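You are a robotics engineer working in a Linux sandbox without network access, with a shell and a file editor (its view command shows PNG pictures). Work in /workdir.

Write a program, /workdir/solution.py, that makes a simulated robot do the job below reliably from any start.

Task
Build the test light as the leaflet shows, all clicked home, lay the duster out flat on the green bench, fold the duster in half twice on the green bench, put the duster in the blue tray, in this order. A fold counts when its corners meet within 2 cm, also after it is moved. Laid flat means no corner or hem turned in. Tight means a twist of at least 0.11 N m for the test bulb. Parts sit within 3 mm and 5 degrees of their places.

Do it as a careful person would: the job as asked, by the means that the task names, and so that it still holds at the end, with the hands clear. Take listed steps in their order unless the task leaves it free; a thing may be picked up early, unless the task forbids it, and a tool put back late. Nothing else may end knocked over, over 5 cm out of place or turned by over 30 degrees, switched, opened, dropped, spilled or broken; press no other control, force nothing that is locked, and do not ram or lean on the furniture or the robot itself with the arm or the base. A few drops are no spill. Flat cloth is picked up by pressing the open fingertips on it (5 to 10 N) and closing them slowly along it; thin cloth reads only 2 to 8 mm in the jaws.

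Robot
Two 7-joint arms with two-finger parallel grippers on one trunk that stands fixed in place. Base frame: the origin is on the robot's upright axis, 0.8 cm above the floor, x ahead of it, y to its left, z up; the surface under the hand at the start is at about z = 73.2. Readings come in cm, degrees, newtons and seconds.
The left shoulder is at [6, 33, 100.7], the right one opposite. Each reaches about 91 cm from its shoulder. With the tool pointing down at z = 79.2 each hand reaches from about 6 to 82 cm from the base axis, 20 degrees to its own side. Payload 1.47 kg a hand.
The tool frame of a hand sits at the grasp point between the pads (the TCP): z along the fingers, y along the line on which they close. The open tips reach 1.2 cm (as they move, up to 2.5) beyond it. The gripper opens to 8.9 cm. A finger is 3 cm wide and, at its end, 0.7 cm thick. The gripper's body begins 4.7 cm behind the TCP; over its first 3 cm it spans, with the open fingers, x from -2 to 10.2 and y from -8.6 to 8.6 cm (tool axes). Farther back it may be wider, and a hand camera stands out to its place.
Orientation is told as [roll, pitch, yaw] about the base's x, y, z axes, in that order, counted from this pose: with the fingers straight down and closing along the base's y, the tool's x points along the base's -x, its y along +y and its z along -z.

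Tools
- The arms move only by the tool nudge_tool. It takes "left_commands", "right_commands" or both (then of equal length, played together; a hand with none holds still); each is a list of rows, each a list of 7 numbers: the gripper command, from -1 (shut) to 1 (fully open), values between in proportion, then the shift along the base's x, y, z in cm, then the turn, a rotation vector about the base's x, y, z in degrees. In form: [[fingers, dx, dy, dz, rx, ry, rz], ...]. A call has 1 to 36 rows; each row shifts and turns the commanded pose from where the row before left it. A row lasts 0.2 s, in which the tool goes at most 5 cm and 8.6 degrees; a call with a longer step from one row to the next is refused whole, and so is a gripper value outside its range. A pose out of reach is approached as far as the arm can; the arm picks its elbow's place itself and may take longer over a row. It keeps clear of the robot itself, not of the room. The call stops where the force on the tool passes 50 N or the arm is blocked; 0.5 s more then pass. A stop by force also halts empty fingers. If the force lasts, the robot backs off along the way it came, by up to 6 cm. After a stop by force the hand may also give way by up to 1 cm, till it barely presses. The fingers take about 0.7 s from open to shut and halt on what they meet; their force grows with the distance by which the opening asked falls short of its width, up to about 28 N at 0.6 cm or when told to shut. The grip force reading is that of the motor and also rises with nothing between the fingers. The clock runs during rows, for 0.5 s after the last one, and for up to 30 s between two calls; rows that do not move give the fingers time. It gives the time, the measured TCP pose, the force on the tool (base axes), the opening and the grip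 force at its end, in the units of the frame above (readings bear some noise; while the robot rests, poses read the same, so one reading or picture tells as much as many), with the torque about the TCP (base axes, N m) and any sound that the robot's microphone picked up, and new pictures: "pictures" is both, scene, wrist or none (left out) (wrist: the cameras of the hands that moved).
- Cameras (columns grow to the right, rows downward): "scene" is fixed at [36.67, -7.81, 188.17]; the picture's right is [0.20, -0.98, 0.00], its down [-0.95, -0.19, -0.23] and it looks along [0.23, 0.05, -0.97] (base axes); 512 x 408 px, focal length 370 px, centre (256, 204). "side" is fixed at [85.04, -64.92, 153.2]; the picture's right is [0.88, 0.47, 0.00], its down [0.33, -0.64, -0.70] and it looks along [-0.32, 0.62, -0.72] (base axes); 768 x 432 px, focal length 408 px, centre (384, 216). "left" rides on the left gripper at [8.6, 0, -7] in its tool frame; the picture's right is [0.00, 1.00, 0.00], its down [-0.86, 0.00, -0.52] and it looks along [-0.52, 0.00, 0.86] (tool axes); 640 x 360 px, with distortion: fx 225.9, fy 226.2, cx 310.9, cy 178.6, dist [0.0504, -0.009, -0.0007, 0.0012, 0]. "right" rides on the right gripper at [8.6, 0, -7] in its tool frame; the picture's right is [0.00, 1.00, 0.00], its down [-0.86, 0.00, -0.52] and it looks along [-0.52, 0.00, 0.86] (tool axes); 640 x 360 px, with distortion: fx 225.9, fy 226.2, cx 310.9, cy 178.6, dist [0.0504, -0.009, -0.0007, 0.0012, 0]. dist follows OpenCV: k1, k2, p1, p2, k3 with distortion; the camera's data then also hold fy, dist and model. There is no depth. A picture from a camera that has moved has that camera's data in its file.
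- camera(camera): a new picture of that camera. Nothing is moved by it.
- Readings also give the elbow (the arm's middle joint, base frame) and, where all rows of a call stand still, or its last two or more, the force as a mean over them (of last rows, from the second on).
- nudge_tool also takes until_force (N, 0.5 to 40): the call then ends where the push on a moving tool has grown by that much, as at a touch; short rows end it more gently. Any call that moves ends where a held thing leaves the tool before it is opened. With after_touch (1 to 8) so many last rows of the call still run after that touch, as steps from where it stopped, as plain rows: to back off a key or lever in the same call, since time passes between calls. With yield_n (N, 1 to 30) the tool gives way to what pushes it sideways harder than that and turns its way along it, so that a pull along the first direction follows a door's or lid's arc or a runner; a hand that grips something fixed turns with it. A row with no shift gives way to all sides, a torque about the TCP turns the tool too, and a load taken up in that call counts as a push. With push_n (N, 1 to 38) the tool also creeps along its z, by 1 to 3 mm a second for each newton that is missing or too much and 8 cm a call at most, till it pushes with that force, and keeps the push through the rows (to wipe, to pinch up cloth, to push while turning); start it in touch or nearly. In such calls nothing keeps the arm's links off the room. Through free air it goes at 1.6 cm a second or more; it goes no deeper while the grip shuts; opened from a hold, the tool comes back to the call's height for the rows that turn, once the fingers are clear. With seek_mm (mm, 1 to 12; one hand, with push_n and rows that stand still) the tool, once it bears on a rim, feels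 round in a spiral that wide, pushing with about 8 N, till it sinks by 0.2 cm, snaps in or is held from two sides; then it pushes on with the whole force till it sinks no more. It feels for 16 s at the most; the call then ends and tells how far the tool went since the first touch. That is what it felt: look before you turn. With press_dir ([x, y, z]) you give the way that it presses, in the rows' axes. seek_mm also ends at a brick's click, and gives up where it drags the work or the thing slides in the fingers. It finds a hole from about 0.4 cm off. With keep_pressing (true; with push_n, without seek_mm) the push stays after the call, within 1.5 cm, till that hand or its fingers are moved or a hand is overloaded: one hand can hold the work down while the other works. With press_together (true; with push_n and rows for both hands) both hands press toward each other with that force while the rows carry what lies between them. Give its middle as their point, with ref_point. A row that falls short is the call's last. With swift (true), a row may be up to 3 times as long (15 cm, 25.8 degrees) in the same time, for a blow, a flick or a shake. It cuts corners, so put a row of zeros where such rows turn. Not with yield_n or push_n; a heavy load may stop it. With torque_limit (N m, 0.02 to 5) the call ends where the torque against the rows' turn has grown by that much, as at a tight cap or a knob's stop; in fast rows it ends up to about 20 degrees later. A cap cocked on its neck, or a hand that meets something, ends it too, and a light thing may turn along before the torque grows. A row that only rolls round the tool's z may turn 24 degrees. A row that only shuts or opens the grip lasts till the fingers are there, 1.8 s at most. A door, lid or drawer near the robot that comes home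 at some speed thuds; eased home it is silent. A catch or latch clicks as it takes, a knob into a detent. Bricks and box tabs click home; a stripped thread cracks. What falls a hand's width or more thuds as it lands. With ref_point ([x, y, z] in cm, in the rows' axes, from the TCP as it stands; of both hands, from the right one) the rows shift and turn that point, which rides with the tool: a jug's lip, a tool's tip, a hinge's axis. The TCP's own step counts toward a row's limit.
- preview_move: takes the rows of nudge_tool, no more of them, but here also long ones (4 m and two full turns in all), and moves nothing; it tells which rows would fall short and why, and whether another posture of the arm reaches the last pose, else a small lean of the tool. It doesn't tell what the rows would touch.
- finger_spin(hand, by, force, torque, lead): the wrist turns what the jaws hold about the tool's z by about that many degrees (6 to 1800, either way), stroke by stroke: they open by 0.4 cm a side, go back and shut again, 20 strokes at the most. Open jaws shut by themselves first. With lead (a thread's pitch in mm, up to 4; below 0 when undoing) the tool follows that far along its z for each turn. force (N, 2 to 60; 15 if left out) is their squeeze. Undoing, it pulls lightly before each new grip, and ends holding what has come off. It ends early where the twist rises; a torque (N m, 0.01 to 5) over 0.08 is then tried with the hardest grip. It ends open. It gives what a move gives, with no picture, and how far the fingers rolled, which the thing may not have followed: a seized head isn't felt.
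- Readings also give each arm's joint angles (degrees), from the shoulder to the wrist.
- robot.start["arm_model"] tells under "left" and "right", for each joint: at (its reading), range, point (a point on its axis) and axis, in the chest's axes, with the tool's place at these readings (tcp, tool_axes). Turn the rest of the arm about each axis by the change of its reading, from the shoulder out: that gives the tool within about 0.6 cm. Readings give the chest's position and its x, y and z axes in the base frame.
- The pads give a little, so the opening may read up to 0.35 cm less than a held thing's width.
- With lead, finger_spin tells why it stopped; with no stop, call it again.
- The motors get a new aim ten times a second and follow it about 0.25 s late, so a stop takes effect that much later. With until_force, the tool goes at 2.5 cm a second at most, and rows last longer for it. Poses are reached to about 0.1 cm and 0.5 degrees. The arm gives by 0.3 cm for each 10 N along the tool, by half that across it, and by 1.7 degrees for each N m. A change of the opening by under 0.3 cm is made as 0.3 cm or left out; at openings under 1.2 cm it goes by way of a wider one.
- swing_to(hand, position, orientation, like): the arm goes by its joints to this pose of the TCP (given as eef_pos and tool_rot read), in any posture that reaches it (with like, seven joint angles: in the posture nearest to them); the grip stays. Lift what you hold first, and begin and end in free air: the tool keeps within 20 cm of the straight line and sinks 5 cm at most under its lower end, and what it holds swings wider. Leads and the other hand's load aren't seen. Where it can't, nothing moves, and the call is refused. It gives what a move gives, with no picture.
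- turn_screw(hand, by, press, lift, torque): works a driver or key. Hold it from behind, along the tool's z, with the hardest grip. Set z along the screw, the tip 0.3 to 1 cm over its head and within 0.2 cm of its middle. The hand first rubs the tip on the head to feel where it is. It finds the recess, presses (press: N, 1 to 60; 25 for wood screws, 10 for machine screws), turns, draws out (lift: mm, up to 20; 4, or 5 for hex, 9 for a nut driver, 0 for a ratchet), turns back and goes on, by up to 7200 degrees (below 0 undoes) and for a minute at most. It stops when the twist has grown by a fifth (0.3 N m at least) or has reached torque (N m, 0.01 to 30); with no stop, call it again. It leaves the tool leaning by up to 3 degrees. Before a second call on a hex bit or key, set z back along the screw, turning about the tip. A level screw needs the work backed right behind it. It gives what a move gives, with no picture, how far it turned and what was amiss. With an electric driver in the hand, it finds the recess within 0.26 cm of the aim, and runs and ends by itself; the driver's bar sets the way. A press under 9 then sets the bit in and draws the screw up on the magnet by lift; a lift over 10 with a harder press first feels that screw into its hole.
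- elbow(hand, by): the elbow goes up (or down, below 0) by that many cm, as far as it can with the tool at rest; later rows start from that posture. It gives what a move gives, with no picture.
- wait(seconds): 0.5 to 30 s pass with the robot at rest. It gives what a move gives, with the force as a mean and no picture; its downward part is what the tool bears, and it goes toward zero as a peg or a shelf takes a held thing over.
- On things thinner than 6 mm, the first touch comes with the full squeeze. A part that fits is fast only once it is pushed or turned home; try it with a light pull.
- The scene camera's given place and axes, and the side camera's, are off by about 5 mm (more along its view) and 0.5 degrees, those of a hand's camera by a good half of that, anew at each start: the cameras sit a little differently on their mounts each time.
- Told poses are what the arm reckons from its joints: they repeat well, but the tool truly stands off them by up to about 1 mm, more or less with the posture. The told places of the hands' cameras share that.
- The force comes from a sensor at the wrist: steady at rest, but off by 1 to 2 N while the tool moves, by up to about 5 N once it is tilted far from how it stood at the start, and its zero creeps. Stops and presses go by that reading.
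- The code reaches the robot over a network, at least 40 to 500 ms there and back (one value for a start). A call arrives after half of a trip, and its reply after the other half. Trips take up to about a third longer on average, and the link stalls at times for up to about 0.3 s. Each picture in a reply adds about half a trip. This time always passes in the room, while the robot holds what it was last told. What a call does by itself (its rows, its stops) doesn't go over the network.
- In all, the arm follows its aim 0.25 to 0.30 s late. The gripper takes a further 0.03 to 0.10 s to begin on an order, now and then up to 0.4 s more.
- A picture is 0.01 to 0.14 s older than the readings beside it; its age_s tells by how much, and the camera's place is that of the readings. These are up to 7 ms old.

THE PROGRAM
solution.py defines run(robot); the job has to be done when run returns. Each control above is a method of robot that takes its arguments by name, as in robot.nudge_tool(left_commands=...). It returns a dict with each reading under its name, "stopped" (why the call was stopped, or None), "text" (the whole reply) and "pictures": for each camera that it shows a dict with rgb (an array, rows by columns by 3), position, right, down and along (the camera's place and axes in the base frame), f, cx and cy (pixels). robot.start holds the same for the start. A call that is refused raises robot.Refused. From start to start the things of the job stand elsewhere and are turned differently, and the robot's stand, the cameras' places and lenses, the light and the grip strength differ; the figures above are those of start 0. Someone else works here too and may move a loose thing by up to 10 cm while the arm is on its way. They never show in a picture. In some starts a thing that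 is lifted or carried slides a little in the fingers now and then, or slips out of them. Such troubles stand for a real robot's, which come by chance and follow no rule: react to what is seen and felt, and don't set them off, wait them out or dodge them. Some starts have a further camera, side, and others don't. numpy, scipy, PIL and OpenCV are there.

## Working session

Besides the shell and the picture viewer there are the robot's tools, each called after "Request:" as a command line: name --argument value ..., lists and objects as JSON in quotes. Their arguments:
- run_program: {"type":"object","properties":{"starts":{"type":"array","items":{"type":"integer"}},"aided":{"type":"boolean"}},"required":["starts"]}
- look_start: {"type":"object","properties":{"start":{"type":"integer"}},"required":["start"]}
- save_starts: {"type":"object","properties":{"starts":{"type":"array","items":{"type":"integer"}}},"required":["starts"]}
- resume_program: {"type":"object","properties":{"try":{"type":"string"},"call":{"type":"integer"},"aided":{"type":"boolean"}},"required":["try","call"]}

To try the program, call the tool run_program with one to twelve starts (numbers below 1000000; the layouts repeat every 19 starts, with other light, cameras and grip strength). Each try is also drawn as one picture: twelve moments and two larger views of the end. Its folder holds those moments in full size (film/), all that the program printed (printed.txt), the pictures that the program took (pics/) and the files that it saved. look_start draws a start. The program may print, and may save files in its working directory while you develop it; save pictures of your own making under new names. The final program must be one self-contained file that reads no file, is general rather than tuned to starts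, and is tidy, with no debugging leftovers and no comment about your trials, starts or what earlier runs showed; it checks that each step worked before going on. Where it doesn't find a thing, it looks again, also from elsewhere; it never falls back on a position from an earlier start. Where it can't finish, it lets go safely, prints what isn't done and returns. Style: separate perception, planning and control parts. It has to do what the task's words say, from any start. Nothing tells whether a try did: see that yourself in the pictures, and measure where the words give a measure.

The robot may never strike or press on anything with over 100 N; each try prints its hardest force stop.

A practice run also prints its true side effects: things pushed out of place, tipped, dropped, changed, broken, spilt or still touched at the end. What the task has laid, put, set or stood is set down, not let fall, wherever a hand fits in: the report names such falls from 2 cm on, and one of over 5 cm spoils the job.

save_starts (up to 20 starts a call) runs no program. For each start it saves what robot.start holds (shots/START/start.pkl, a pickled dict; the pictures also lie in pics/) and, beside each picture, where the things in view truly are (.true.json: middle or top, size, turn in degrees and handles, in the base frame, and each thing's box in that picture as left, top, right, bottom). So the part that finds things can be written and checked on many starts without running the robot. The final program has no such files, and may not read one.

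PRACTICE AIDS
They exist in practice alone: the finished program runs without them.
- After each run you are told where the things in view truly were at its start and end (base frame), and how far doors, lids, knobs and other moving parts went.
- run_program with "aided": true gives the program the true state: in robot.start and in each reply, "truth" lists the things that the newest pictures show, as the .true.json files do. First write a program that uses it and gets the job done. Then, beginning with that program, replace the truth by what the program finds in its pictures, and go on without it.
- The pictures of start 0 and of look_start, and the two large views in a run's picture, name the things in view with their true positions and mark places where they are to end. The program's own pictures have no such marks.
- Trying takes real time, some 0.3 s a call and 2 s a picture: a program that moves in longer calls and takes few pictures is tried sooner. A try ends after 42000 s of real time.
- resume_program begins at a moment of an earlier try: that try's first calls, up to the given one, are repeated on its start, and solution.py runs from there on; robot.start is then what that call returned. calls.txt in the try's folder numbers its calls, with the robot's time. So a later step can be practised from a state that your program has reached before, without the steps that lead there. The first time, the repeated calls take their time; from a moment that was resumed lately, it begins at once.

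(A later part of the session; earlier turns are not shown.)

Request:
run_program --starts '[1,3,5,7,9,10,11,12,14,15,17,18]' --aided true

```text
start 1: the program ran to its end; ended at 1795 s after 882 calls; force stops 0; side effects: none; picture: runs/071_start1/film.png
truly, at the start (base frame, cm): skirt ring middle [32.5, 29.6, 75.0], turned 155.0 degrees; bulb holder middle [39.8, 10.4, 76.1], turned 42.0 degrees; test bulb middle [64.1, 24.6, 75.9], turned -124.0 degrees; switch module middle [37.6, 18.4, 75.2], turned -50.0 degrees; fuse bridge middle [62.9, 5.2, 74.8], turned -92.0 degrees; pilot neon middle [51.8, 34.4, 74.8], turned 148.0 degrees; probe terminal middle [70.4, 7.7, 74.8], turned -98.0 degrees; duster middle [41.4, 54.1, 75.7], its own corners [[33.3, 58.2, 74.1], [37.4, 51.0, 74.2], [43.9, 49.3, 77.6], [49.5, 61.7, 74.3]], 31% lying open; green bench top [61.6, 4.1, 74.1], turned -86.0 degrees; blue tray top [41.5, 76.4, 74.5], turned -86.0 degrees; solder reel middle [49.0, -8.8, 78.4], turned -86.0 degrees; folded beige shorts middle [45.9, -11.6, 76.5], turned -85.0 degrees; folded beige shorts middle [44.2, -13.2, 74.8], turned -87.0 degrees; red tape middle [43.1, -17.7, 78.2], turned -86.0 degrees; dish middle [67.9, -13.5, 75.2], turned -86.0 degrees; blue tray middle [41.5, 76.4, 75.5], turned -86.0 degrees
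truly, at the end (base frame, cm): skirt ring middle [47.5, 26.9, 79.0], turned -122.0 degrees; bulb holder middle [47.5, 26.9, 78.3], turned 125.0 degrees; test bulb middle [47.5, 26.9, 82.0], turned 103.0 degrees; switch module middle [47.9, 21.2, 77.4], turned -86.0 degrees; fuse bridge middle [50.3, 16.1, 77.4], turned -86.0 degrees; pilot neon middle [46.2, 17.6, 77.3], turned -101.0 degrees; probe terminal middle [46.4, 14.6, 77.4], turned -48.0 degrees; duster middle [42.8, 77.4, 75.2], its own corners [[48.9, 73.3, 74.5], [49.7, 71.1, 75.1], [46.8, 70.1, 75.8], [49.6, 73.9, 74.7]], 25% lying open; green bench top [61.6, 4.1, 74.1], turned -86.0 degrees; blue tray top [41.5, 76.4, 74.5], turned -86.0 degrees; red tape middle [43.1, -17.7, 78.2], turned -86.0 degrees; solder reel middle [49.0, -8.8, 78.4], turned -86.0 degrees; folded beige shorts middle [45.9, -11.6, 76.5], turned -85.0 degrees; folded beige shorts middle [44.2, -13.2, 74.8], turned -87.0 degrees; blue tray middle [41.5, 76.4, 75.5], turned -86.0 degrees; dish middle [67.9, -13.5, 75.2], turned -86.0 degrees
The test bulb: it has moved; looking again.
The duster: it has moved; looking again.

start 3: the program ran to its end; ended at 1621 s after 1043 calls; force stops 0; side effects: wl duster on the floor; picture: runs/071_start3/film.png
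truly, at the start (base frame, cm): skirt ring middle [58.5, -18.9, 75.1], turned 69.0 degrees; bulb holder middle [63.5, 11.7, 76.2], turned -37.0 degrees; test bulb middle [75.1, 2.7, 76.0], turned 40.0 degrees; switch module middle [65.4, -0.3, 75.3], turned 173.0 degrees; fuse bridge middle [55.7, -10.9, 74.9], turned -163.0 degrees; pilot neon middle [52.4, -5.1, 74.9], turned -121.0 degrees; probe terminal middle [82.8, -27.8, 74.9], turned 73.0 degrees; duster middle [67.5, 21.6, 76.1], its own corners [[64.5, 31.3, 74.2], [61.4, 21.5, 74.3], [67.3, 20.0, 77.4], [77.1, 22.6, 74.4]], 27% lying open; green bench top [80.2, -28.3, 74.2], turned -97.0 degrees; blue tray top [74.4, 46.5, 74.6], turned -97.0 degrees; folded beige shorts middle [61.8, -40.7, 76.6], turned -96.0 degrees; solder reel middle [65.3, -38.6, 78.5], turned -97.0 degrees; folded beige shorts middle [59.7, -41.9, 74.9], turned -98.0 degrees; red tape middle [57.8, -46.2, 78.3], turned -97.0 degrees
truly, at the end (base frame, cm): skirt ring middle [70.7, -3.2, 79.1], turned -20.0 degrees; bulb holder middle [70.7, -3.3, 78.4], turned -93.0 degrees; test bulb middle [70.7, -3.3, 82.1], turned 119.0 degrees; switch module middle [70.0, -8.9, 77.5], turned -98.0 degrees; fuse bridge middle [71.3, -14.4, 77.5], turned -97.0 degrees; pilot neon middle [67.6, -12.1, 77.4], turned -88.0 degrees; probe terminal middle [67.2, -15.1, 77.5], turned 38.0 degrees; duster middle [51.0, 11.9, 1.5], its own corners [[43.6, 9.7, 2.9], [52.2, -4.9, 0.3], [59.8, 18.3, 0.5], [50.2, 28.4, 0.8]], 35% lying open; green bench top [80.2, -28.3, 74.2], turned -97.0 degrees; blue tray top [74.4, 46.5, 74.6], turned -97.0 degrees; red tape middle [57.8, -46.2, 78.3], turned -97.0 degrees; folded beige shorts middle [61.8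, -40.7, 76.6], turned -96.0 degrees; folded beige shorts middle [59.7, -41.9, 74.9], turned -98.0 degrees; solder reel middle [65.3, -38.6, 78.5], turned -97.0 degrees; blue tray middle [74.4, 46.5, 75.6], turned -97.0 degrees
The fuse bridge: it isn't in the fingers; looking again.
The probe terminal: it isn't in the fingers; looking again.
The probe terminal: stopped (right hand): the held thing left the tool; the commanded pose is now the measured one; looking again.
The duster: there is no clear way for the hand; looking again.
The duster: there is no clear way for the hand; looking again.
The duster: there is no clear way for the hand; looking again.
The duster: there is no clear way for the hand; looking again.
The duster: there is no clear way for the hand; looking again.
The duster: there is no clear way for the hand; looking again.
The duster: there is no clear way for the hand; looking again.
The duster: there is no clear way for the hand; looking again.
The duster: there is no clear way for the hand; looking again.
The duster: there is no clear way for the hand; looking again.
The duster: there is no clear way for the hand; looking again.
The duster: there is no clear way for the hand; looking again.
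The duster: there is no clear way for the hand; looking again.
The duster: there is no clear way for the hand; looking again.
The duster: there is no clear way for the hand; looking again.
The duster: there is no clear way for the hand; looking again.
The duster: there is no clear way for the hand; looking again.
The duster: there is no clear way for the hand; looking again.
The duster: there is no clear way for the hand; looking again.
Stopped because the duster won't take its shape. Not done: lay the duster flat, fold it twice and put it in the tray.

start 5: the program ran to its end; ended at 1095 s after 576 calls; force stops 0; side effects: none; picture: runs/071_start5/film.png
truly, at the start (base frame, cm): skirt ring middle [34.1, -12.0, 74.2], turned -160.0 degrees; bulb holder middle [29.0, -4.1, 75.3], turned -80.0 degrees; test bulb middle [33.4, 5.0, 75.2], turned -70.0 degrees; switch module middle [57.0, -8.7, 74.5], turned -85.0 degrees; fuse bridge middle [56.2, 11.4, 74.0], turned 114.0 degrees; pilot neon middle [35.3, -5.8, 74.0], turned -128.0 degrees; probe terminal middle [56.9, -20.8, 74.0], turned -84.0 degrees; duster middle [44.5, 18.4, 75.1], its own corners [[37.2, 25.3, 75.2], [37.8, 15.9, 73.4], [40.6, 6.2, 76.1], [52.0, 22.4, 73.4]], 33% lying open; green bench top [56.7, -27.3, 73.3], turned -94.0 degrees; blue tray top [46.3, 47.0, 73.7], turned -94.0 degrees; solder reel middle [42.4, -38.4, 77.6], turned -94.0 degrees; leaflet middle [73.6, -11.8, 86.6], turned -103.0 degrees; blue tray middle [46.3, 47.0, 74.7], turned -94.0 degrees; folded beige shorts middle [39.0, -40.8, 75.7], turned -92.0 degrees; folded beige shorts middle [37.1, -42.1, 74.1], turned -95.0 degrees; red tape middle [35.4, -46.5, 77.5], turned -94.0 degrees
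truly, at the end (base frame, cm): skirt ring middle [45.7, -2.9, 78.2], turned -70.0 degrees; bulb holder middle [45.7, -2.8, 77.5], turned 5.0 degrees; test bulb middle [45.7, -2.8, 81.3], turned 133.0 degrees; switch module middle [45.3, -8.5, 76.7], turned -94.0 degrees; fuse bridge middle [47.0, -14.0, 76.6], turned 87.0 degrees; pilot neon middle [43.1, -11.9, 76.6], turned -75.0 degrees; probe terminal middle [42.9, -14.9, 76.6], turned -92.0 degrees; duster middle [47.5, 47.7, 74.2], its own corners [[41.4, 41.5, 73.8], [40.3, 41.8, 73.8], [45.7, 39.8, 73.9], [46.6, 41.7, 73.9]], 26% lying open; green bench top [56.7, -27.3, 73.3], turned -94.0 degrees; blue tray top [46.3, 47.0, 73.7], turned -94.0 degrees; red tape middle [35.4, -46.5, 77.5], turned -94.0 degrees; solder reel middle [42.4, -38.4, 77.6], turned -94.0 degrees; blue tray middle [46.3, 47.0, 74.7], turned -94.0 degrees; folded beige shorts middle [39.0, -40.8, 75.7], turned -92.0 degrees; folded beige shorts middle [37.1, -42.1, 74.1], turned -95.0 degrees; dish middle [60.5, -45.6, 74.4], turned -94.0 degrees

start 7: the program ran to its end; ended at 1794 s after 917 calls; force stops 0; side effects: none; picture: runs/071_start7/film.png
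truly, at the start (base frame, cm): skirt ring middle [37.2, 1.5, 74.5], turned 119.0 degrees; bulb holder middle [36.5, -6.6, 75.6], turned 66.0 degrees; test bulb middle [56.5, -0.3, 75.5], turned -125.0 degrees; switch module middle [43.1, -7.6, 74.8], turned 42.0 degrees; fuse bridge middle [68.3, -15.0, 74.3], turned 59.0 degrees; pilot neon middle [60.3, -22.5, 74.3], turned -152.0 degrees; probe terminal middle [60.8, -13.8, 74.3], turned -110.0 degrees; duster middle [45.6, 19.7, 75.5], its own corners [[35.0, 22.8, 73.7], [42.5, 15.8, 73.7], [50.0, 7.5, 74.9], [48.8, 27.8, 73.8]], 32% lying open; green bench top [67.4, -26.0, 73.6], turned -79.0 degrees; blue tray top [39.1, 43.4, 74.0], turned -79.0 degrees; solder reel middle [56.4, -40.3, 77.9], turned -79.0 degrees; folded beige shorts middle [53.7, -43.4, 76.0], turned -78.0 degrees; folded beige shorts middle [52.1, -45.2, 74.4], turned -81.0 degrees; red tape middle [51.6, -49.8, 77.8], turned -79.0 degrees; dish middle [75.7, -42.7, 74.7], turned -79.0 degrees; blue tray middle [39.1, 43.4, 75.0], turned -79.0 degrees
truly, at the end (base frame, cm): skirt ring middle [50.8, -5.1, 78.5], turned -169.0 degrees; bulb holder middle [50.8, -5.0, 77.8], turned 139.0 degrees; test bulb middle [50.8, -5.0, 81.5], turned 80.0 degrees; switch module middle [51.8, -10.6, 77.0], turned 100.0 degrees; fuse bridge middle [54.8, -15.5, 76.9], turned -79.0 degrees; pilot neon middle [50.5, -14.4, 76.9], turned 22.0 degrees; probe terminal middle [51.1, -17.4, 76.9], turned 50.0 degrees; duster middle [38.1, 11.6, 73.8], its own corners [[30.7, 24.7, 73.7], [33.5, -2.5, 74.0], [36.2, -2.3, 73.7], [36.2, 25.2, 73.8]], 46% lying open; green bench top [67.4, -26.0, 73.6], turned -79.0 degrees; blue tray top [39.1, 43.4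, 74.0], turned -79.0 degrees; red tape middle [51.6, -49.8, 77.8], turned -79.0 degrees; blue tray middle [39.1, 43.4, 75.0], turned -79.0 degrees; folded beige shorts middle [53.7, -43.4, 76.0], turned -78.0 degrees; solder reel middle [56.4, -40.3, 77.9], turned -79.0 degrees; folded beige shorts middle [52.1, -45.2, 74.4], turned -81.0 degrees; dish middle [75.7, -42.7, 74.7], turned -79.0 degrees
Stopped because the duster won't take its shape. Not done: lay the duster flat, fold it twice and put it in the tray.

start 9: the program ran to its end; ended at 1524 s after 857 calls; force stops 0; side effects: none; picture: runs/071_start9/film.png
truly, at the start (base frame, cm): skirt ring middle [46.0, -1.6, 74.7], turned -144.0 degrees; bulb holder middle [36.9, -9.4, 75.8], turned 153.0 degrees; test bulb middle [67.5, -9.0, 75.7], turned -64.0 degrees; switch module middle [44.0, 12.4, 74.9], turned -145.0 degrees; fuse bridge middle [73.1, -0.4, 74.5], turned 132.0 degrees; pilot neon middle [60.5, -20.3, 74.5], turned 128.0 degrees; probe terminal middle [68.5, -22.6, 74.5], turned 56.0 degrees; duster middle [60.7, 22.8, 75.7], its own corners [[53.8, 29.5, 74.6], [56.8, 21.3, 74.1], [60.6, 17.7, 77.3], [65.5, 29.3, 73.9]], 26% lying open; green bench top [63.3, -26.4, 73.8], turned -104.0 degrees; blue tray top [66.3, 48.5, 74.2], turned -104.0 degrees; solder reel middle [47.3, -34.9, 78.1], turned -104.0 degrees; folded beige shorts middle [43.5, -36.6, 76.2], turned -103.0 degrees; red tape middle [39.0, -41.6, 78.0], turned -104.0 degrees; folded beige shorts middle [41.4, -37.6, 74.6], turned -105.0 degrees
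truly, at the end (base frame, cm): skirt ring middle [56.8, -0.4, 78.7], turned -56.0 degrees; bulb holder middle [56.8, -0.4, 78.0], turned -53.0 degrees; test bulb middle [56.8, -0.4, 81.7], turned 134.0 degrees; switch module middle [55.5, -6.0, 77.2], turned 76.0 degrees; fuse bridge middle [56.1, -11.6, 77.1], turned -104.0 degrees; pilot neon middle [52.7, -8.9, 77.1], turned -104.0 degrees; probe terminal middle [52.0, -11.8, 77.1], turned -91.0 degrees; duster middle [66.1, 30.6, 74.7], its own corners [[62.4, 25.2, 74.8], [68.1, 22.6, 74.8], [68.8, 21.4, 74.3], [64.0, 24.0, 74.4]], 26% lying open; green bench top [63.3, -26.4, 73.8], turned -104.0 degrees; blue tray top [67.3, 27.6, 74.2], turned -120.0 degrees; red tape middle [39.0, -41.6, 78.0], turned -104.0 degrees; solder reel middle [47.3, -34.9, 78.1], turned -104.0 degrees; folded beige shorts middle [43.5, -36.6, 76.2], turned -103.0 degrees; folded beige shorts middle [41.4, -37.6, 74.6], turned -105.0 degrees; dish middle [63.9, -45.1, 74.9], turned -104.0 degrees; grey shorts middle [38.5, -78.5, 77.1], its own corners (two of the hem, then the upper outer ends) [[34.4, -76.3, 73.9], [32.1, -89.2, 73.9], [42.3, -91.5, 74.4], [48.3, -77.8, 74.0]], the middle of its top edge [38.7, -86.3, 73.9], 18% lying open
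The bulb holder: it has moved; looking again.
The duster: there is no room to drag it; looking again.
The duster: there is no room to drag it; looking again.
The duster: there is no clear way for the hand; looking again.
Stopped because the duster is nowhere to be seen. Not done: lay the duster flat, fold it twice and put it in the tray.

start 10: the program ran to its end; ended at 532 s after 264 calls; force stops 0; side effects: wl bulb on the floor; picture: runs/071_start10/film.png
truly, at the start (base frame, cm): skirt ring middle [42.9, -14.4, 73.9], turned -165.0 degrees; bulb holder middle [73.3, -5.7, 75.0], turned 55.0 degrees; test bulb middle [46.6, 0.5, 75.0], turned 160.0 degrees; switch module middle [69.5, -13.2, 74.2], turned 115.0 degrees; fuse bridge middle [62.4, 3.1, 73.7], turned 36.0 degrees; pilot neon middle [49.5, -9.0, 73.7], turned 156.0 degrees; probe terminal middle [60.5, -23.7, 73.7], turned 92.0 degrees; duster middle [54.9, 20.9, 74.7], its own corners [[49.1, 29.4, 73.1], [50.1, 19.6, 73.2], [55.7, 14.1, 75.4], [60.2, 25.5, 73.1]], 30% lying open; green bench top [65.2, -29.4, 73.0], turned -98.0 degrees; blue tray top [61.2, 45.5, 73.4], turned -98.0 degrees; solder reel middle [50.1, -39.3, 77.4], turned -98.0 degrees; folded beige shorts middle [46.5, -41.3, 75.4], turned -97.0 degrees; folded beige shorts middle [44.5, -42.5, 73.8], turned -100.0 degrees; leaflet middle [89.4, -8.0, 86.3], turned -93.0 degrees; red tape middle [42.4, -46.7, 77.2], turned -98.0 degrees; dish middle [67.5, -47.9, 74.1], turned -98.0 degrees
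truly, at the end (base frame, cm): skirt ring middle [56.4, -4.0, 77.9], turned -75.0 degrees; bulb holder middle [56.3, -4.1, 77.2], turned 145.0 degrees; test bulb middle [71.9, 15.8, 1.0], turned 37.0 degrees; switch module middle [69.5, -13.2, 74.2], turned 115.0 degrees; fuse bridge middle [62.4, 3.1, 73.7], turned 36.0 degrees; pilot neon middle [49.5, -9.0, 73.7], turned 156.0 degrees; probe terminal middle [60.5, -23.7, 73.7], turned 92.0 degrees; duster middle [54.9, 20.9, 74.7], its own corners [[49.1, 29.4, 73.1], [50.1, 19.6, 73.2], [55.7, 14.1, 75.4], [60.2, 25.5, 73.1]], 30% lying open; green bench top [65.2, -29.4, 73.0], turned -98.0 degrees; blue tray top [61.2, 45.5, 73.4], turned -98.0 degrees; red tape middle [42.4, -46.7, 77.2], turned -98.0 degrees; folded beige shorts middle [46.5, -41.3, 75.4], turned -97.0 degrees; solder reel middle [50.1, -39.3, 77.4], turned -98.0 degrees; blue tray middle [61.2, 45.5, 74.4], turned -98.0 degrees; folded beige shorts middle [44.5, -42.5, 73.8], turned -100.0 degrees; dish middle [67.5, -47.9, 74.1], turned -98.0 degrees
Stopped because the test bulb is nowhere to be seen. Not done: fit the test bulb; fit the switch; fit the fuse bridge; fit the probe terminal; fit the pilot neon; lay the duster flat, fold it twice and put it in the tray.

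start 11: the program ran to its end; ended at 1868 s after 975 calls; force stops 0; side effects: none; picture: runs/071_start11/film.png
truly, at the start (base frame, cm): skirt ring middle [35.9, -21.2, 75.3], turned 96.0 degrees; bulb holder middle [44.4, -2.1, 76.4], turned -153.0 degrees; test bulb middle [34.5, -3.5, 76.4], turned 70.0 degrees; switch module middle [68.8, -32.8, 75.6], turned 175.0 degrees; fuse bridge middle [61.7, -29.8, 75.1], turned 31.0 degrees; pilot neon middle [65.5, -24.1, 75.1], turned 109.0 degrees; probe terminal middle [40.8, -16.2, 75.1], turned 130.0 degrees; duster middle [57.9, 16.5, 75.9], its own corners [[50.1, 24.4, 75.3], [51.9, 14.6, 74.6], [54.8, 2.4, 76.8], [66.1, 21.0, 74.5]], 36% lying open; green bench top [59.5, -35.9, 74.4], turned -101.0 degrees; blue tray top [59.2, 39.1, 74.8], turned -101.0 degrees; solder reel middle [43.9, -45.1, 78.8], turned -101.0 degrees; folded beige shorts middle [40.2, -46.9, 76.8], turned -100.0 degrees; folded beige shorts middle [38.0, -48.0, 75.2], turned -103.0 degrees; red tape middle [35.8, -52.1, 78.6], turned -101.0 degrees
truly, at the end (base frame, cm): skirt ring middle [51.9, -10.2, 79.3], turned -174.0 degrees; bulb holder middle [51.9, -10.3, 78.6], turned -62.0 degrees; test bulb middle [51.9, -10.3, 82.4], turned 125.0 degrees; switch module middle [50.7, -15.8, 77.8], turned -101.0 degrees; fuse bridge middle [51.7, -21.4, 77.7], turned -102.0 degrees; pilot neon middle [48.1, -18.9, 77.7], turned -87.0 degrees; probe terminal middle [47.5, -21.8, 77.7], turned -156.0 degrees; duster middle [41.6, 15.4, 74.7], its own corners [[47.7, 29.0, 74.5], [46.0, 27.0, 74.5], [40.6, 1.2, 74.5], [46.2, 2.2, 74.5]], 45% lying open; green bench top [59.5, -35.9, 74.4], turned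 -101.0 degrees; blue tray top [59.2, 39.1, 74.8], turned -101.0 degrees; red tape middle [35.8, -52.1, 78.6], turned -101.0 degrees; solder reel middle [43.9, -45.1, 78.8], turned -101.0 degrees; folded beige shorts middle [40.2, -46.9, 76.8], turned -100.0 degrees; folded beige shorts middle [38.0, -48.0, 75.2], turned -103.0 degrees; blue tray middle [59.2, 39.1, 75.8], turned -101.0 degrees; dish middle [60.8, -54.6, 75.5], turned -101.0 degrees
Stopped because the duster won't take its shape. Not done: lay the duster flat, fold it twice and put it in the tray.

start 12: the program ran to its end; ended at 1970 s after 978 calls; force stops 0; side effects: none; picture: runs/071_start12/film.png
truly, at the start (base frame, cm): skirt ring middle [38.7, -24.3, 74.6], turned -28.0 degrees; bulb holder middle [60.7, -13.9, 75.7], turned -117.0 degrees; test bulb middle [69.2, -13.1, 75.6], turned 78.0 degrees; switch module middle [48.0, -17.3, 74.9], turned -175.0 degrees; fuse bridge middle [55.5, 4.9, 74.4], turned 29.0 degrees; pilot neon middle [69.2, -2.9, 74.4], turned -84.0 degrees; probe terminal middle [38.8, -2.8, 74.4], turned 172.0 degrees; duster middle [53.1, 16.5, 75.4], its own corners [[43.3, 20.3, 73.8], [48.2, 11.2, 73.8], [52.7, 5.4, 73.8], [59.4, 22.8, 73.9]], 35% lying open; green bench top [69.0, -25.7, 73.7], turned -79.0 degrees; blue tray top [40.4, 43.6, 74.1], turned -79.0 degrees; solder reel middle [58.0, -40.0, 78.0], turned -79.0 degrees; folded beige shorts middle [55.2, -43.2, 76.1], turned -78.0 degrees; blue tray middle [40.4, 43.6, 75.1], turned -79.0 degrees; folded beige shorts middle [53.7, -45.0, 74.5], turned -81.0 degrees; red tape middle [53.2, -49.6, 77.9], turned -79.0 degrees
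truly, at the end (base frame, cm): skirt ring middle [52.3, -4.8, 78.6], turned 60.0 degrees; bulb holder middle [52.2, -4.8, 77.9], turned -30.0 degrees; test bulb middle [52.2, -4.8, 81.7], turned 105.0 degrees; switch module middle [53.3, -10.4, 77.1], turned -79.0 degrees; fuse bridge middle [56.2, -15.2, 77.0], turned 101.0 degrees; pilot neon middle [52.0, -14.2, 77.0], turned 100.0 degrees; probe terminal middle [52.5, -17.1, 77.0], turned -62.0 degrees; duster middle [39.5, 12.4, 73.9], its own corners [[31.8, 25.1, 73.8], [35.3, -2.2, 73.8], [37.4, -1.1, 73.8], [37.6, 26.2, 73.9]], 47% lying open; green bench top [69.0, -25.7, 73.7], turned -79.0 degrees; blue tray top [40.4, 43.6, 74.1], turned -79.0 degrees; red tape middle [53.2, -49.6, 77.9], turned -79.0 degrees; blue tray middle [40.4, 43.6, 75.1], turned -79.0 degrees; folded beige shorts middle [55.2, -43.2, 76.1], turned -78.0 degrees; solder reel middle [58.0, -40.0, 78.0], turned -79.0 degrees; folded beige shorts middle [53.7, -45.0, 74.5], turned -81.0 degrees; dish middle [77.3, -42.4, 74.8], turned -79.0 degrees
The fuse bridge: the fingers met something; looking again.
Stopped because the duster won't take its shape. Not done: lay the duster flat, fold it twice and put it in the tray.

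start 14: the program ran to its end; ended at 1229 s after 659 calls; force stops 0; side effects: none; picture: runs/071_start14/film.png
truly, at the start (base frame, cm): skirt ring middle [37.0, -24.7, 75.6], turned 80.0 degrees; bulb holder middle [64.5, -8.6, 76.7], turned -143.0 degrees; test bulb middle [70.1, -20.8, 76.6], turned 147.0 degrees; switch module middle [44.7, -21.5, 75.9], turned -136.0 degrees; fuse bridge middle [71.9, -13.7, 75.4], turned -174.0 degrees; pilot neon middle [58.8, -35.2, 75.4], turned -47.0 degrees; probe terminal middle [67.3, -30.9, 75.4], turned -88.0 degrees; duster middle [55.6, 7.5, 76.3], its own corners [[47.0, 13.5, 74.8], [50.4, 4.1, 74.8], [54.2, -4.2, 76.1], [63.9, 14.2, 74.8]], 32% lying open; green bench top [65.5, -41.6, 74.7], turned -94.0 degrees; blue tray top [55.8, 32.8, 75.1], turned -94.0 degrees; solder reel middle [51.2, -52.6, 79.1], turned -94.0 degrees; folded beige shorts middle [47.7, -55.0, 77.2], turned -93.0 degrees; folded beige shorts middle [45.8, -56.3, 75.5], turned -95.0 degrees; red tape middle [44.1, -60.6, 78.9], turned -94.0 degrees; dish middle [69.2, -59.9, 75.8], turned -94.0 degrees; blue tray middle [55.8, 32.8, 76.1], turned -94.0 degrees
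truly, at the end (base frame, cm): skirt ring middle [54.8, -17.2, 79.7], turned 161.0 degrees; bulb holder middle [54.7, -17.1, 79.0], turned -49.0 degrees; test bulb middle [54.7, -17.1, 82.7], turned 82.0 degrees; switch module middle [54.3, -22.8, 78.1], turned -94.0 degrees; fuse bridge middle [55.9, -28.2, 78.1], turned -94.0 degrees; pilot neon middle [52.1, -26.1, 78.0], turned 7.0 degrees; probe terminal middle [51.8, -29.1, 78.1], turned -150.0 degrees; duster middle [55.0, 31.0, 76.0], its own corners [[50.4, 37.7, 75.4], [49.2, 34.7, 75.2], [49.2, 38.7, 75.2], [50.8, 38.6, 75.3]], 24% lying open; green bench top [65.5, -41.6, 74.7], turned -94.0 degrees; blue tray top [55.8, 32.8, 75.1], turned -94.0 degrees; blue tray middle [55.8, 32.8, 76.1], turned -94.0 degrees; red tape middle [44.1, -60.6, 78.9], turned -94.0 degrees; folded beige shorts middle [47.7, -55.0, 77.2], turned -93.0 degrees; folded beige shorts middle [45.8, -56.3, 75.5], turned -95.0 degrees; solder reel middle [51.2, -52.6, 79.1], turned -94.0 degrees
here is no clear way for the hand; looking again.
The duster: there is no clear way for the hand; looking again.
The duster: there is no clear way for the hand; looking again.
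The duster: there is no clear way for the hand; looking again.
The duster: there is no clear way for the hand; looking again.
The duster: there is no clear way for the hand; looking again.
The duster: there is no clear way for the hand; looking again.
The duster: there is no clear way for the hand; looking again.
The duster: there is no clear way for the hand; looking again.
The duster: there is no clear way for the hand; looking again.
The duster: there is no clear way for the hand; looking again.
The duster: there is no clear way for the hand; looking again.
The duster: there is no clear way for the hand; looking again.
The duster: there is no clear way for the hand; looking again.
The duster: there is no clear way for the hand; looking again.
The duster: there is no clear way for the hand; looking again.
The duster: there is no clear way for the hand; looking again.
The duster: there is no clear way for the hand; looking again.
The duster: there is no clear way for the hand; looking again.
The duster: there is no clear way for the hand; looking again.
The duster: there is no clear way for the hand; looking again.
The duster: there is no clear way for the hand; looking again.
The duster: there is no clear way for the hand; looking again.
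The duster: there is no clear way for the hand; looking again.
The duster: there is no clear way for the hand; looking again.
The duster: there is no clear way for the hand; looking again.
The duster: there is no clear way for the hand; looking again.
The duster: there is no clear way for the hand; looking again.
The duster: there is no clear way for the hand; looking again.
The duster: there is no clear way for the hand; looking again.
The duster: there is no clear way for the hand; looking again.
The duster: there is no clear way for the hand; looking again.
The duster: there is no clear way for the hand; looking again.
The duster: there is no clear way for the hand; looking again.
The duster: there is no clear way for the hand; looking again.
The duster: there is no clear way for the hand; looking again.
The duster: there is no clear way for the hand; looking again.
Stopped because the duster won't take its shape. Not done: lay the duster flat, fold it twice and put it in the tray.
The left hand isn't parked: there is no clear way for the hand.

start 15: the program ran to its end; ended at 1633 s after 966 calls; force stops 0; side effects: none; picture: runs/071_start15/film.png
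truly, at the start (base frame, cm): skirt ring middle [40.3, -15.8, 75.6], turned 154.0 degrees; bulb holder middle [47.6, -14.9, 76.7], turned 41.0 degrees; test bulb middle [71.5, -17.4, 76.6], turned -80.0 degrees; switch module middle [42.3, 3.6, 75.8], turned 33.0 degrees; fuse bridge middle [72.3, 3.3, 75.4], turned 74.0 degrees; pilot neon middle [53.0, -0.2, 75.4], turned -151.0 degrees; probe terminal middle [78.1, 6.5, 75.4], turned 135.0 degrees; duster middle [60.0, 13.0, 76.8], its own corners [[52.0, 18.4, 74.7], [55.0, 9.6, 74.8], [57.7, 8.0, 79.5], [62.5, 18.9, 74.7]], 23% lying open; green bench top [68.7, -27.0, 74.7], turned -97.0 degrees; blue tray top [62.6, 47.8, 75.1], turned -97.0 degrees; solder reel middle [53.9, -37.3, 79.0], turned -97.0 degrees; folded beige shorts middle [50.4, -39.4, 77.1], turned -96.0 degrees; folded beige shorts middle [48.3, -40.7, 75.4], turned -98.0 degrees; red tape middle [46.5, -44.9, 78.9], turned -97.0 degrees
truly, at the end (base frame, cm): skirt ring middle [59.1, -2.0, 79.6], turned -114.0 degrees; bulb holder middle [59.2, -1.9, 78.9], turned 132.0 degrees; test bulb middle [59.2, -1.9, 82.6], turned 78.0 degrees; switch module middle [58.5, -7.6, 78.0], turned -97.0 degrees; fuse bridge middle [59.8, -13.1, 78.0], turned -97.0 degrees; pilot neon middle [56.1, -10.8, 77.9], turned -161.0 degrees; probe terminal middle [55.7, -13.8, 78.0], turned -94.0 degrees; duster middle [54.4, 22.5, 74.8], its own corners [[45.5, 36.1, 74.7], [47.0, 8.7, 74.7], [67.6, 9.1, 74.7], [66.6, 36.5, 74.8]], 88% lying open; green bench top [68.7, -27.0, 74.7], turned -97.0 degrees; blue tray top [62.6, 47.8, 75.1], turned -97.0 degrees; red tape middle [46.5, -44.9, 78.9], turned -97.0 degrees; folded beige shorts middle [50.4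, -39.4, 77.1], turned -96.0 degrees; solder reel middle [53.9, -37.3, 79.0], turned -97.0 degrees; folded beige shorts middle [48.3, -40.7, 75.4], turned -98.0 degrees; blue tray middle [62.6, 47.8, 76.1], turned -97.0 degrees; dish middle [71.6, -45.4, 75.8], turned -97.0 degrees
Stopped because the duster won't take its shape. Not done: lay the duster flat, fold it twice and put it in the tray.

start 17: the program ran to its end; ended at 1017 s after 549 calls; force stops 0; side effects: none; picture: runs/071_start17/film.png
truly, at the start (base frame, cm): skirt ring middle [47.5, -20.7, 75.0], turned -105.0 degrees; bulb holder middle [44.0, -10.1, 76.1], turned 86.0 degrees; test bulb middle [66.4, -5.6, 78.0], turned -78.0 degrees; switch module middle [49.1, -14.3, 75.2], turned -2.0 degrees; fuse bridge middle [70.8, 1.2, 74.8], turned 74.0 degrees; pilot neon middle [49.3, -0.8, 74.8], turned -160.0 degrees; probe terminal middle [47.4, -4.8, 74.8], turned -27.0 degrees; duster middle [58.9, 19.4, 75.6], its own corners [[50.6, 23.6, 74.1], [56.0, 15.1, 74.2], [63.3, 19.4, 76.8], [64.8, 29.7, 74.2]], 29% lying open; green bench top [72.4, -30.2, 74.1], turned -90.0 degrees; blue tray top [57.7, 43.3, 74.5], turned -90.0 degrees; solder reel middle [58.9, -42.2, 78.4], turned -90.0 degrees; folded beige shorts middle [55.6, -44.7, 76.5], turned -89.0 degrees; folded beige shorts middle [53.8, -46.2, 74.8], turned -92.0 degrees; red tape middle [52.4, -50.7, 78.2], turned -90.0 degrees; blue tray middle [57.7, 43.3, 75.5], turned -90.0 degrees
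truly, at the end (base frame, cm): skirt ring middle [60.0, -6.4, 79.0], turned -16.0 degrees; bulb holder middle [60.0, -6.5, 78.3], turned 175.0 degrees; test bulb middle [60.0, -6.5, 82.0], turned 19.0 degrees; switch module middle [60.0, -12.2, 77.4], turned -90.0 degrees; fuse bridge middle [62.0, -17.5, 77.4], turned 90.0 degrees; pilot neon middle [58.0, -15.7, 77.3], turned -175.0 degrees; probe terminal middle [58.0, -18.7, 77.4], turned -76.0 degrees; duster middle [58.5, 19.0, 74.2], its own corners [[47.4, 33.3, 74.2], [42.5, 9.0, 74.2], [68.7, 2.3, 74.1], [74.5, 29.2, 74.2]], 96% lying open; green bench top [72.4, -30.2, 74.1], turned -90.0 degrees; blue tray top [57.7, 43.3, 74.5], turned -90.0 degrees; red tape middle [52.4, -50.7, 78.2], turned -90.0 degrees; blue tray middle [57.7, 43.3, 75.5], turned -90.0 degrees; folded beige shorts middle [55.6, -44.7, 76.5], turned -89.0 degrees; folded beige shorts middle [53.8, -46.2, 74.8], turned -92.0 degrees; solder reel middle [58.9, -42.2, 78.4], turned -90.0 degrees
Stopped because the duster is nowhere to be seen. Not done: lay the duster flat, fold it twice and put it in the tray.

start 18: the program ran to its end; ended at 906 s after 523 calls; force stops 0; side effects: none; picture: runs/071_start18/film.png
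truly, at the start (base frame, cm): skirt ring middle [39.2, -20.0, 74.2], turned -164.0 degrees; bulb holder middle [57.1, -4.7, 75.3], turned -81.0 degrees; test bulb middle [68.7, -20.5, 75.2], turned -95.0 degrees; switch module middle [51.4, -2.7, 74.5], turned 167.0 degrees; fuse bridge middle [40.7, -5.2, 74.0], turned -162.0 degrees; pilot neon middle [46.8, -15.8, 74.0], turned 110.0 degrees; probe terminal middle [62.4, -30.7, 74.0], turned 97.0 degrees; duster middle [58.7, 15.2, 75.2], its own corners [[51.6, 22.6, 73.4], [53.3, 13.7, 73.4], [58.7, 11.4, 76.5], [65.3, 20.8, 73.4]], 26% lying open; green bench top [66.4, -36.7, 73.3], turned -98.0 degrees; blue tray top [62.1, 38.2, 73.7], turned -98.0 degrees; solder reel middle [51.3, -46.6, 77.6], turned -98.0 degrees; folded beige shorts middle [47.8, -48.7, 75.7], turned -97.0 degrees; folded beige shorts middle [45.7, -49.9, 74.1], turned -100.0 degrees; leaflet middle [84.3, -23.0, 86.6], turned -102.0 degrees; red tape middle [43.7, -54.1, 77.5], turned -98.0 degrees; dish middle [68.8, -55.2, 74.4], turned -98.0 degrees
truly, at the end (base frame, cm): skirt ring middle [57.5, -11.5, 78.2], turned -72.0 degrees; bulb holder middle [57.4, -11.5, 77.5], turned 10.0 degrees; test bulb middle [57.4, -11.5, 81.2], turned 32.0 degrees; switch module middle [56.6, -17.1, 76.7], turned -98.0 degrees; fuse bridge middle [57.8, -22.6, 76.6], turned 83.0 degrees; pilot neon middle [54.1, -20.3, 76.6], turned 112.0 degrees; probe terminal middle [53.7, -23.2, 76.6], turned -24.0 degrees; duster middle [53.0, 8.9, 73.6], its own corners [[38.7, 17.2, 73.4], [40.3, -4.5, 73.8], [67.4, -4.1, 73.4], [65.0, 23.4, 73.4]], 90% lying open; green bench top [66.4, -36.7, 73.3], turned -98.0 degrees; blue tray top [62.1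, 38.2, 73.7], turned -98.0 degrees; red tape middle [43.7, -54.1, 77.5], turned -98.0 degrees; folded beige shorts middle [47.8, -48.7, 75.7], turned -97.0 degrees; blue tray middle [62.1, 38.2, 74.7], turned -98.0 degrees; solder reel middle [51.3, -46.6, 77.6], turned -98.0 degrees; folded beige shorts middle [45.7, -49.9, 74.1], turned -100.0 degrees; dish middle [68.8, -55.2, 74.4], turned -98.0 degrees
Stopped because the duster is nowhere to be seen. Not done: lay the duster flat, fold it twice and put it in the tray.
```

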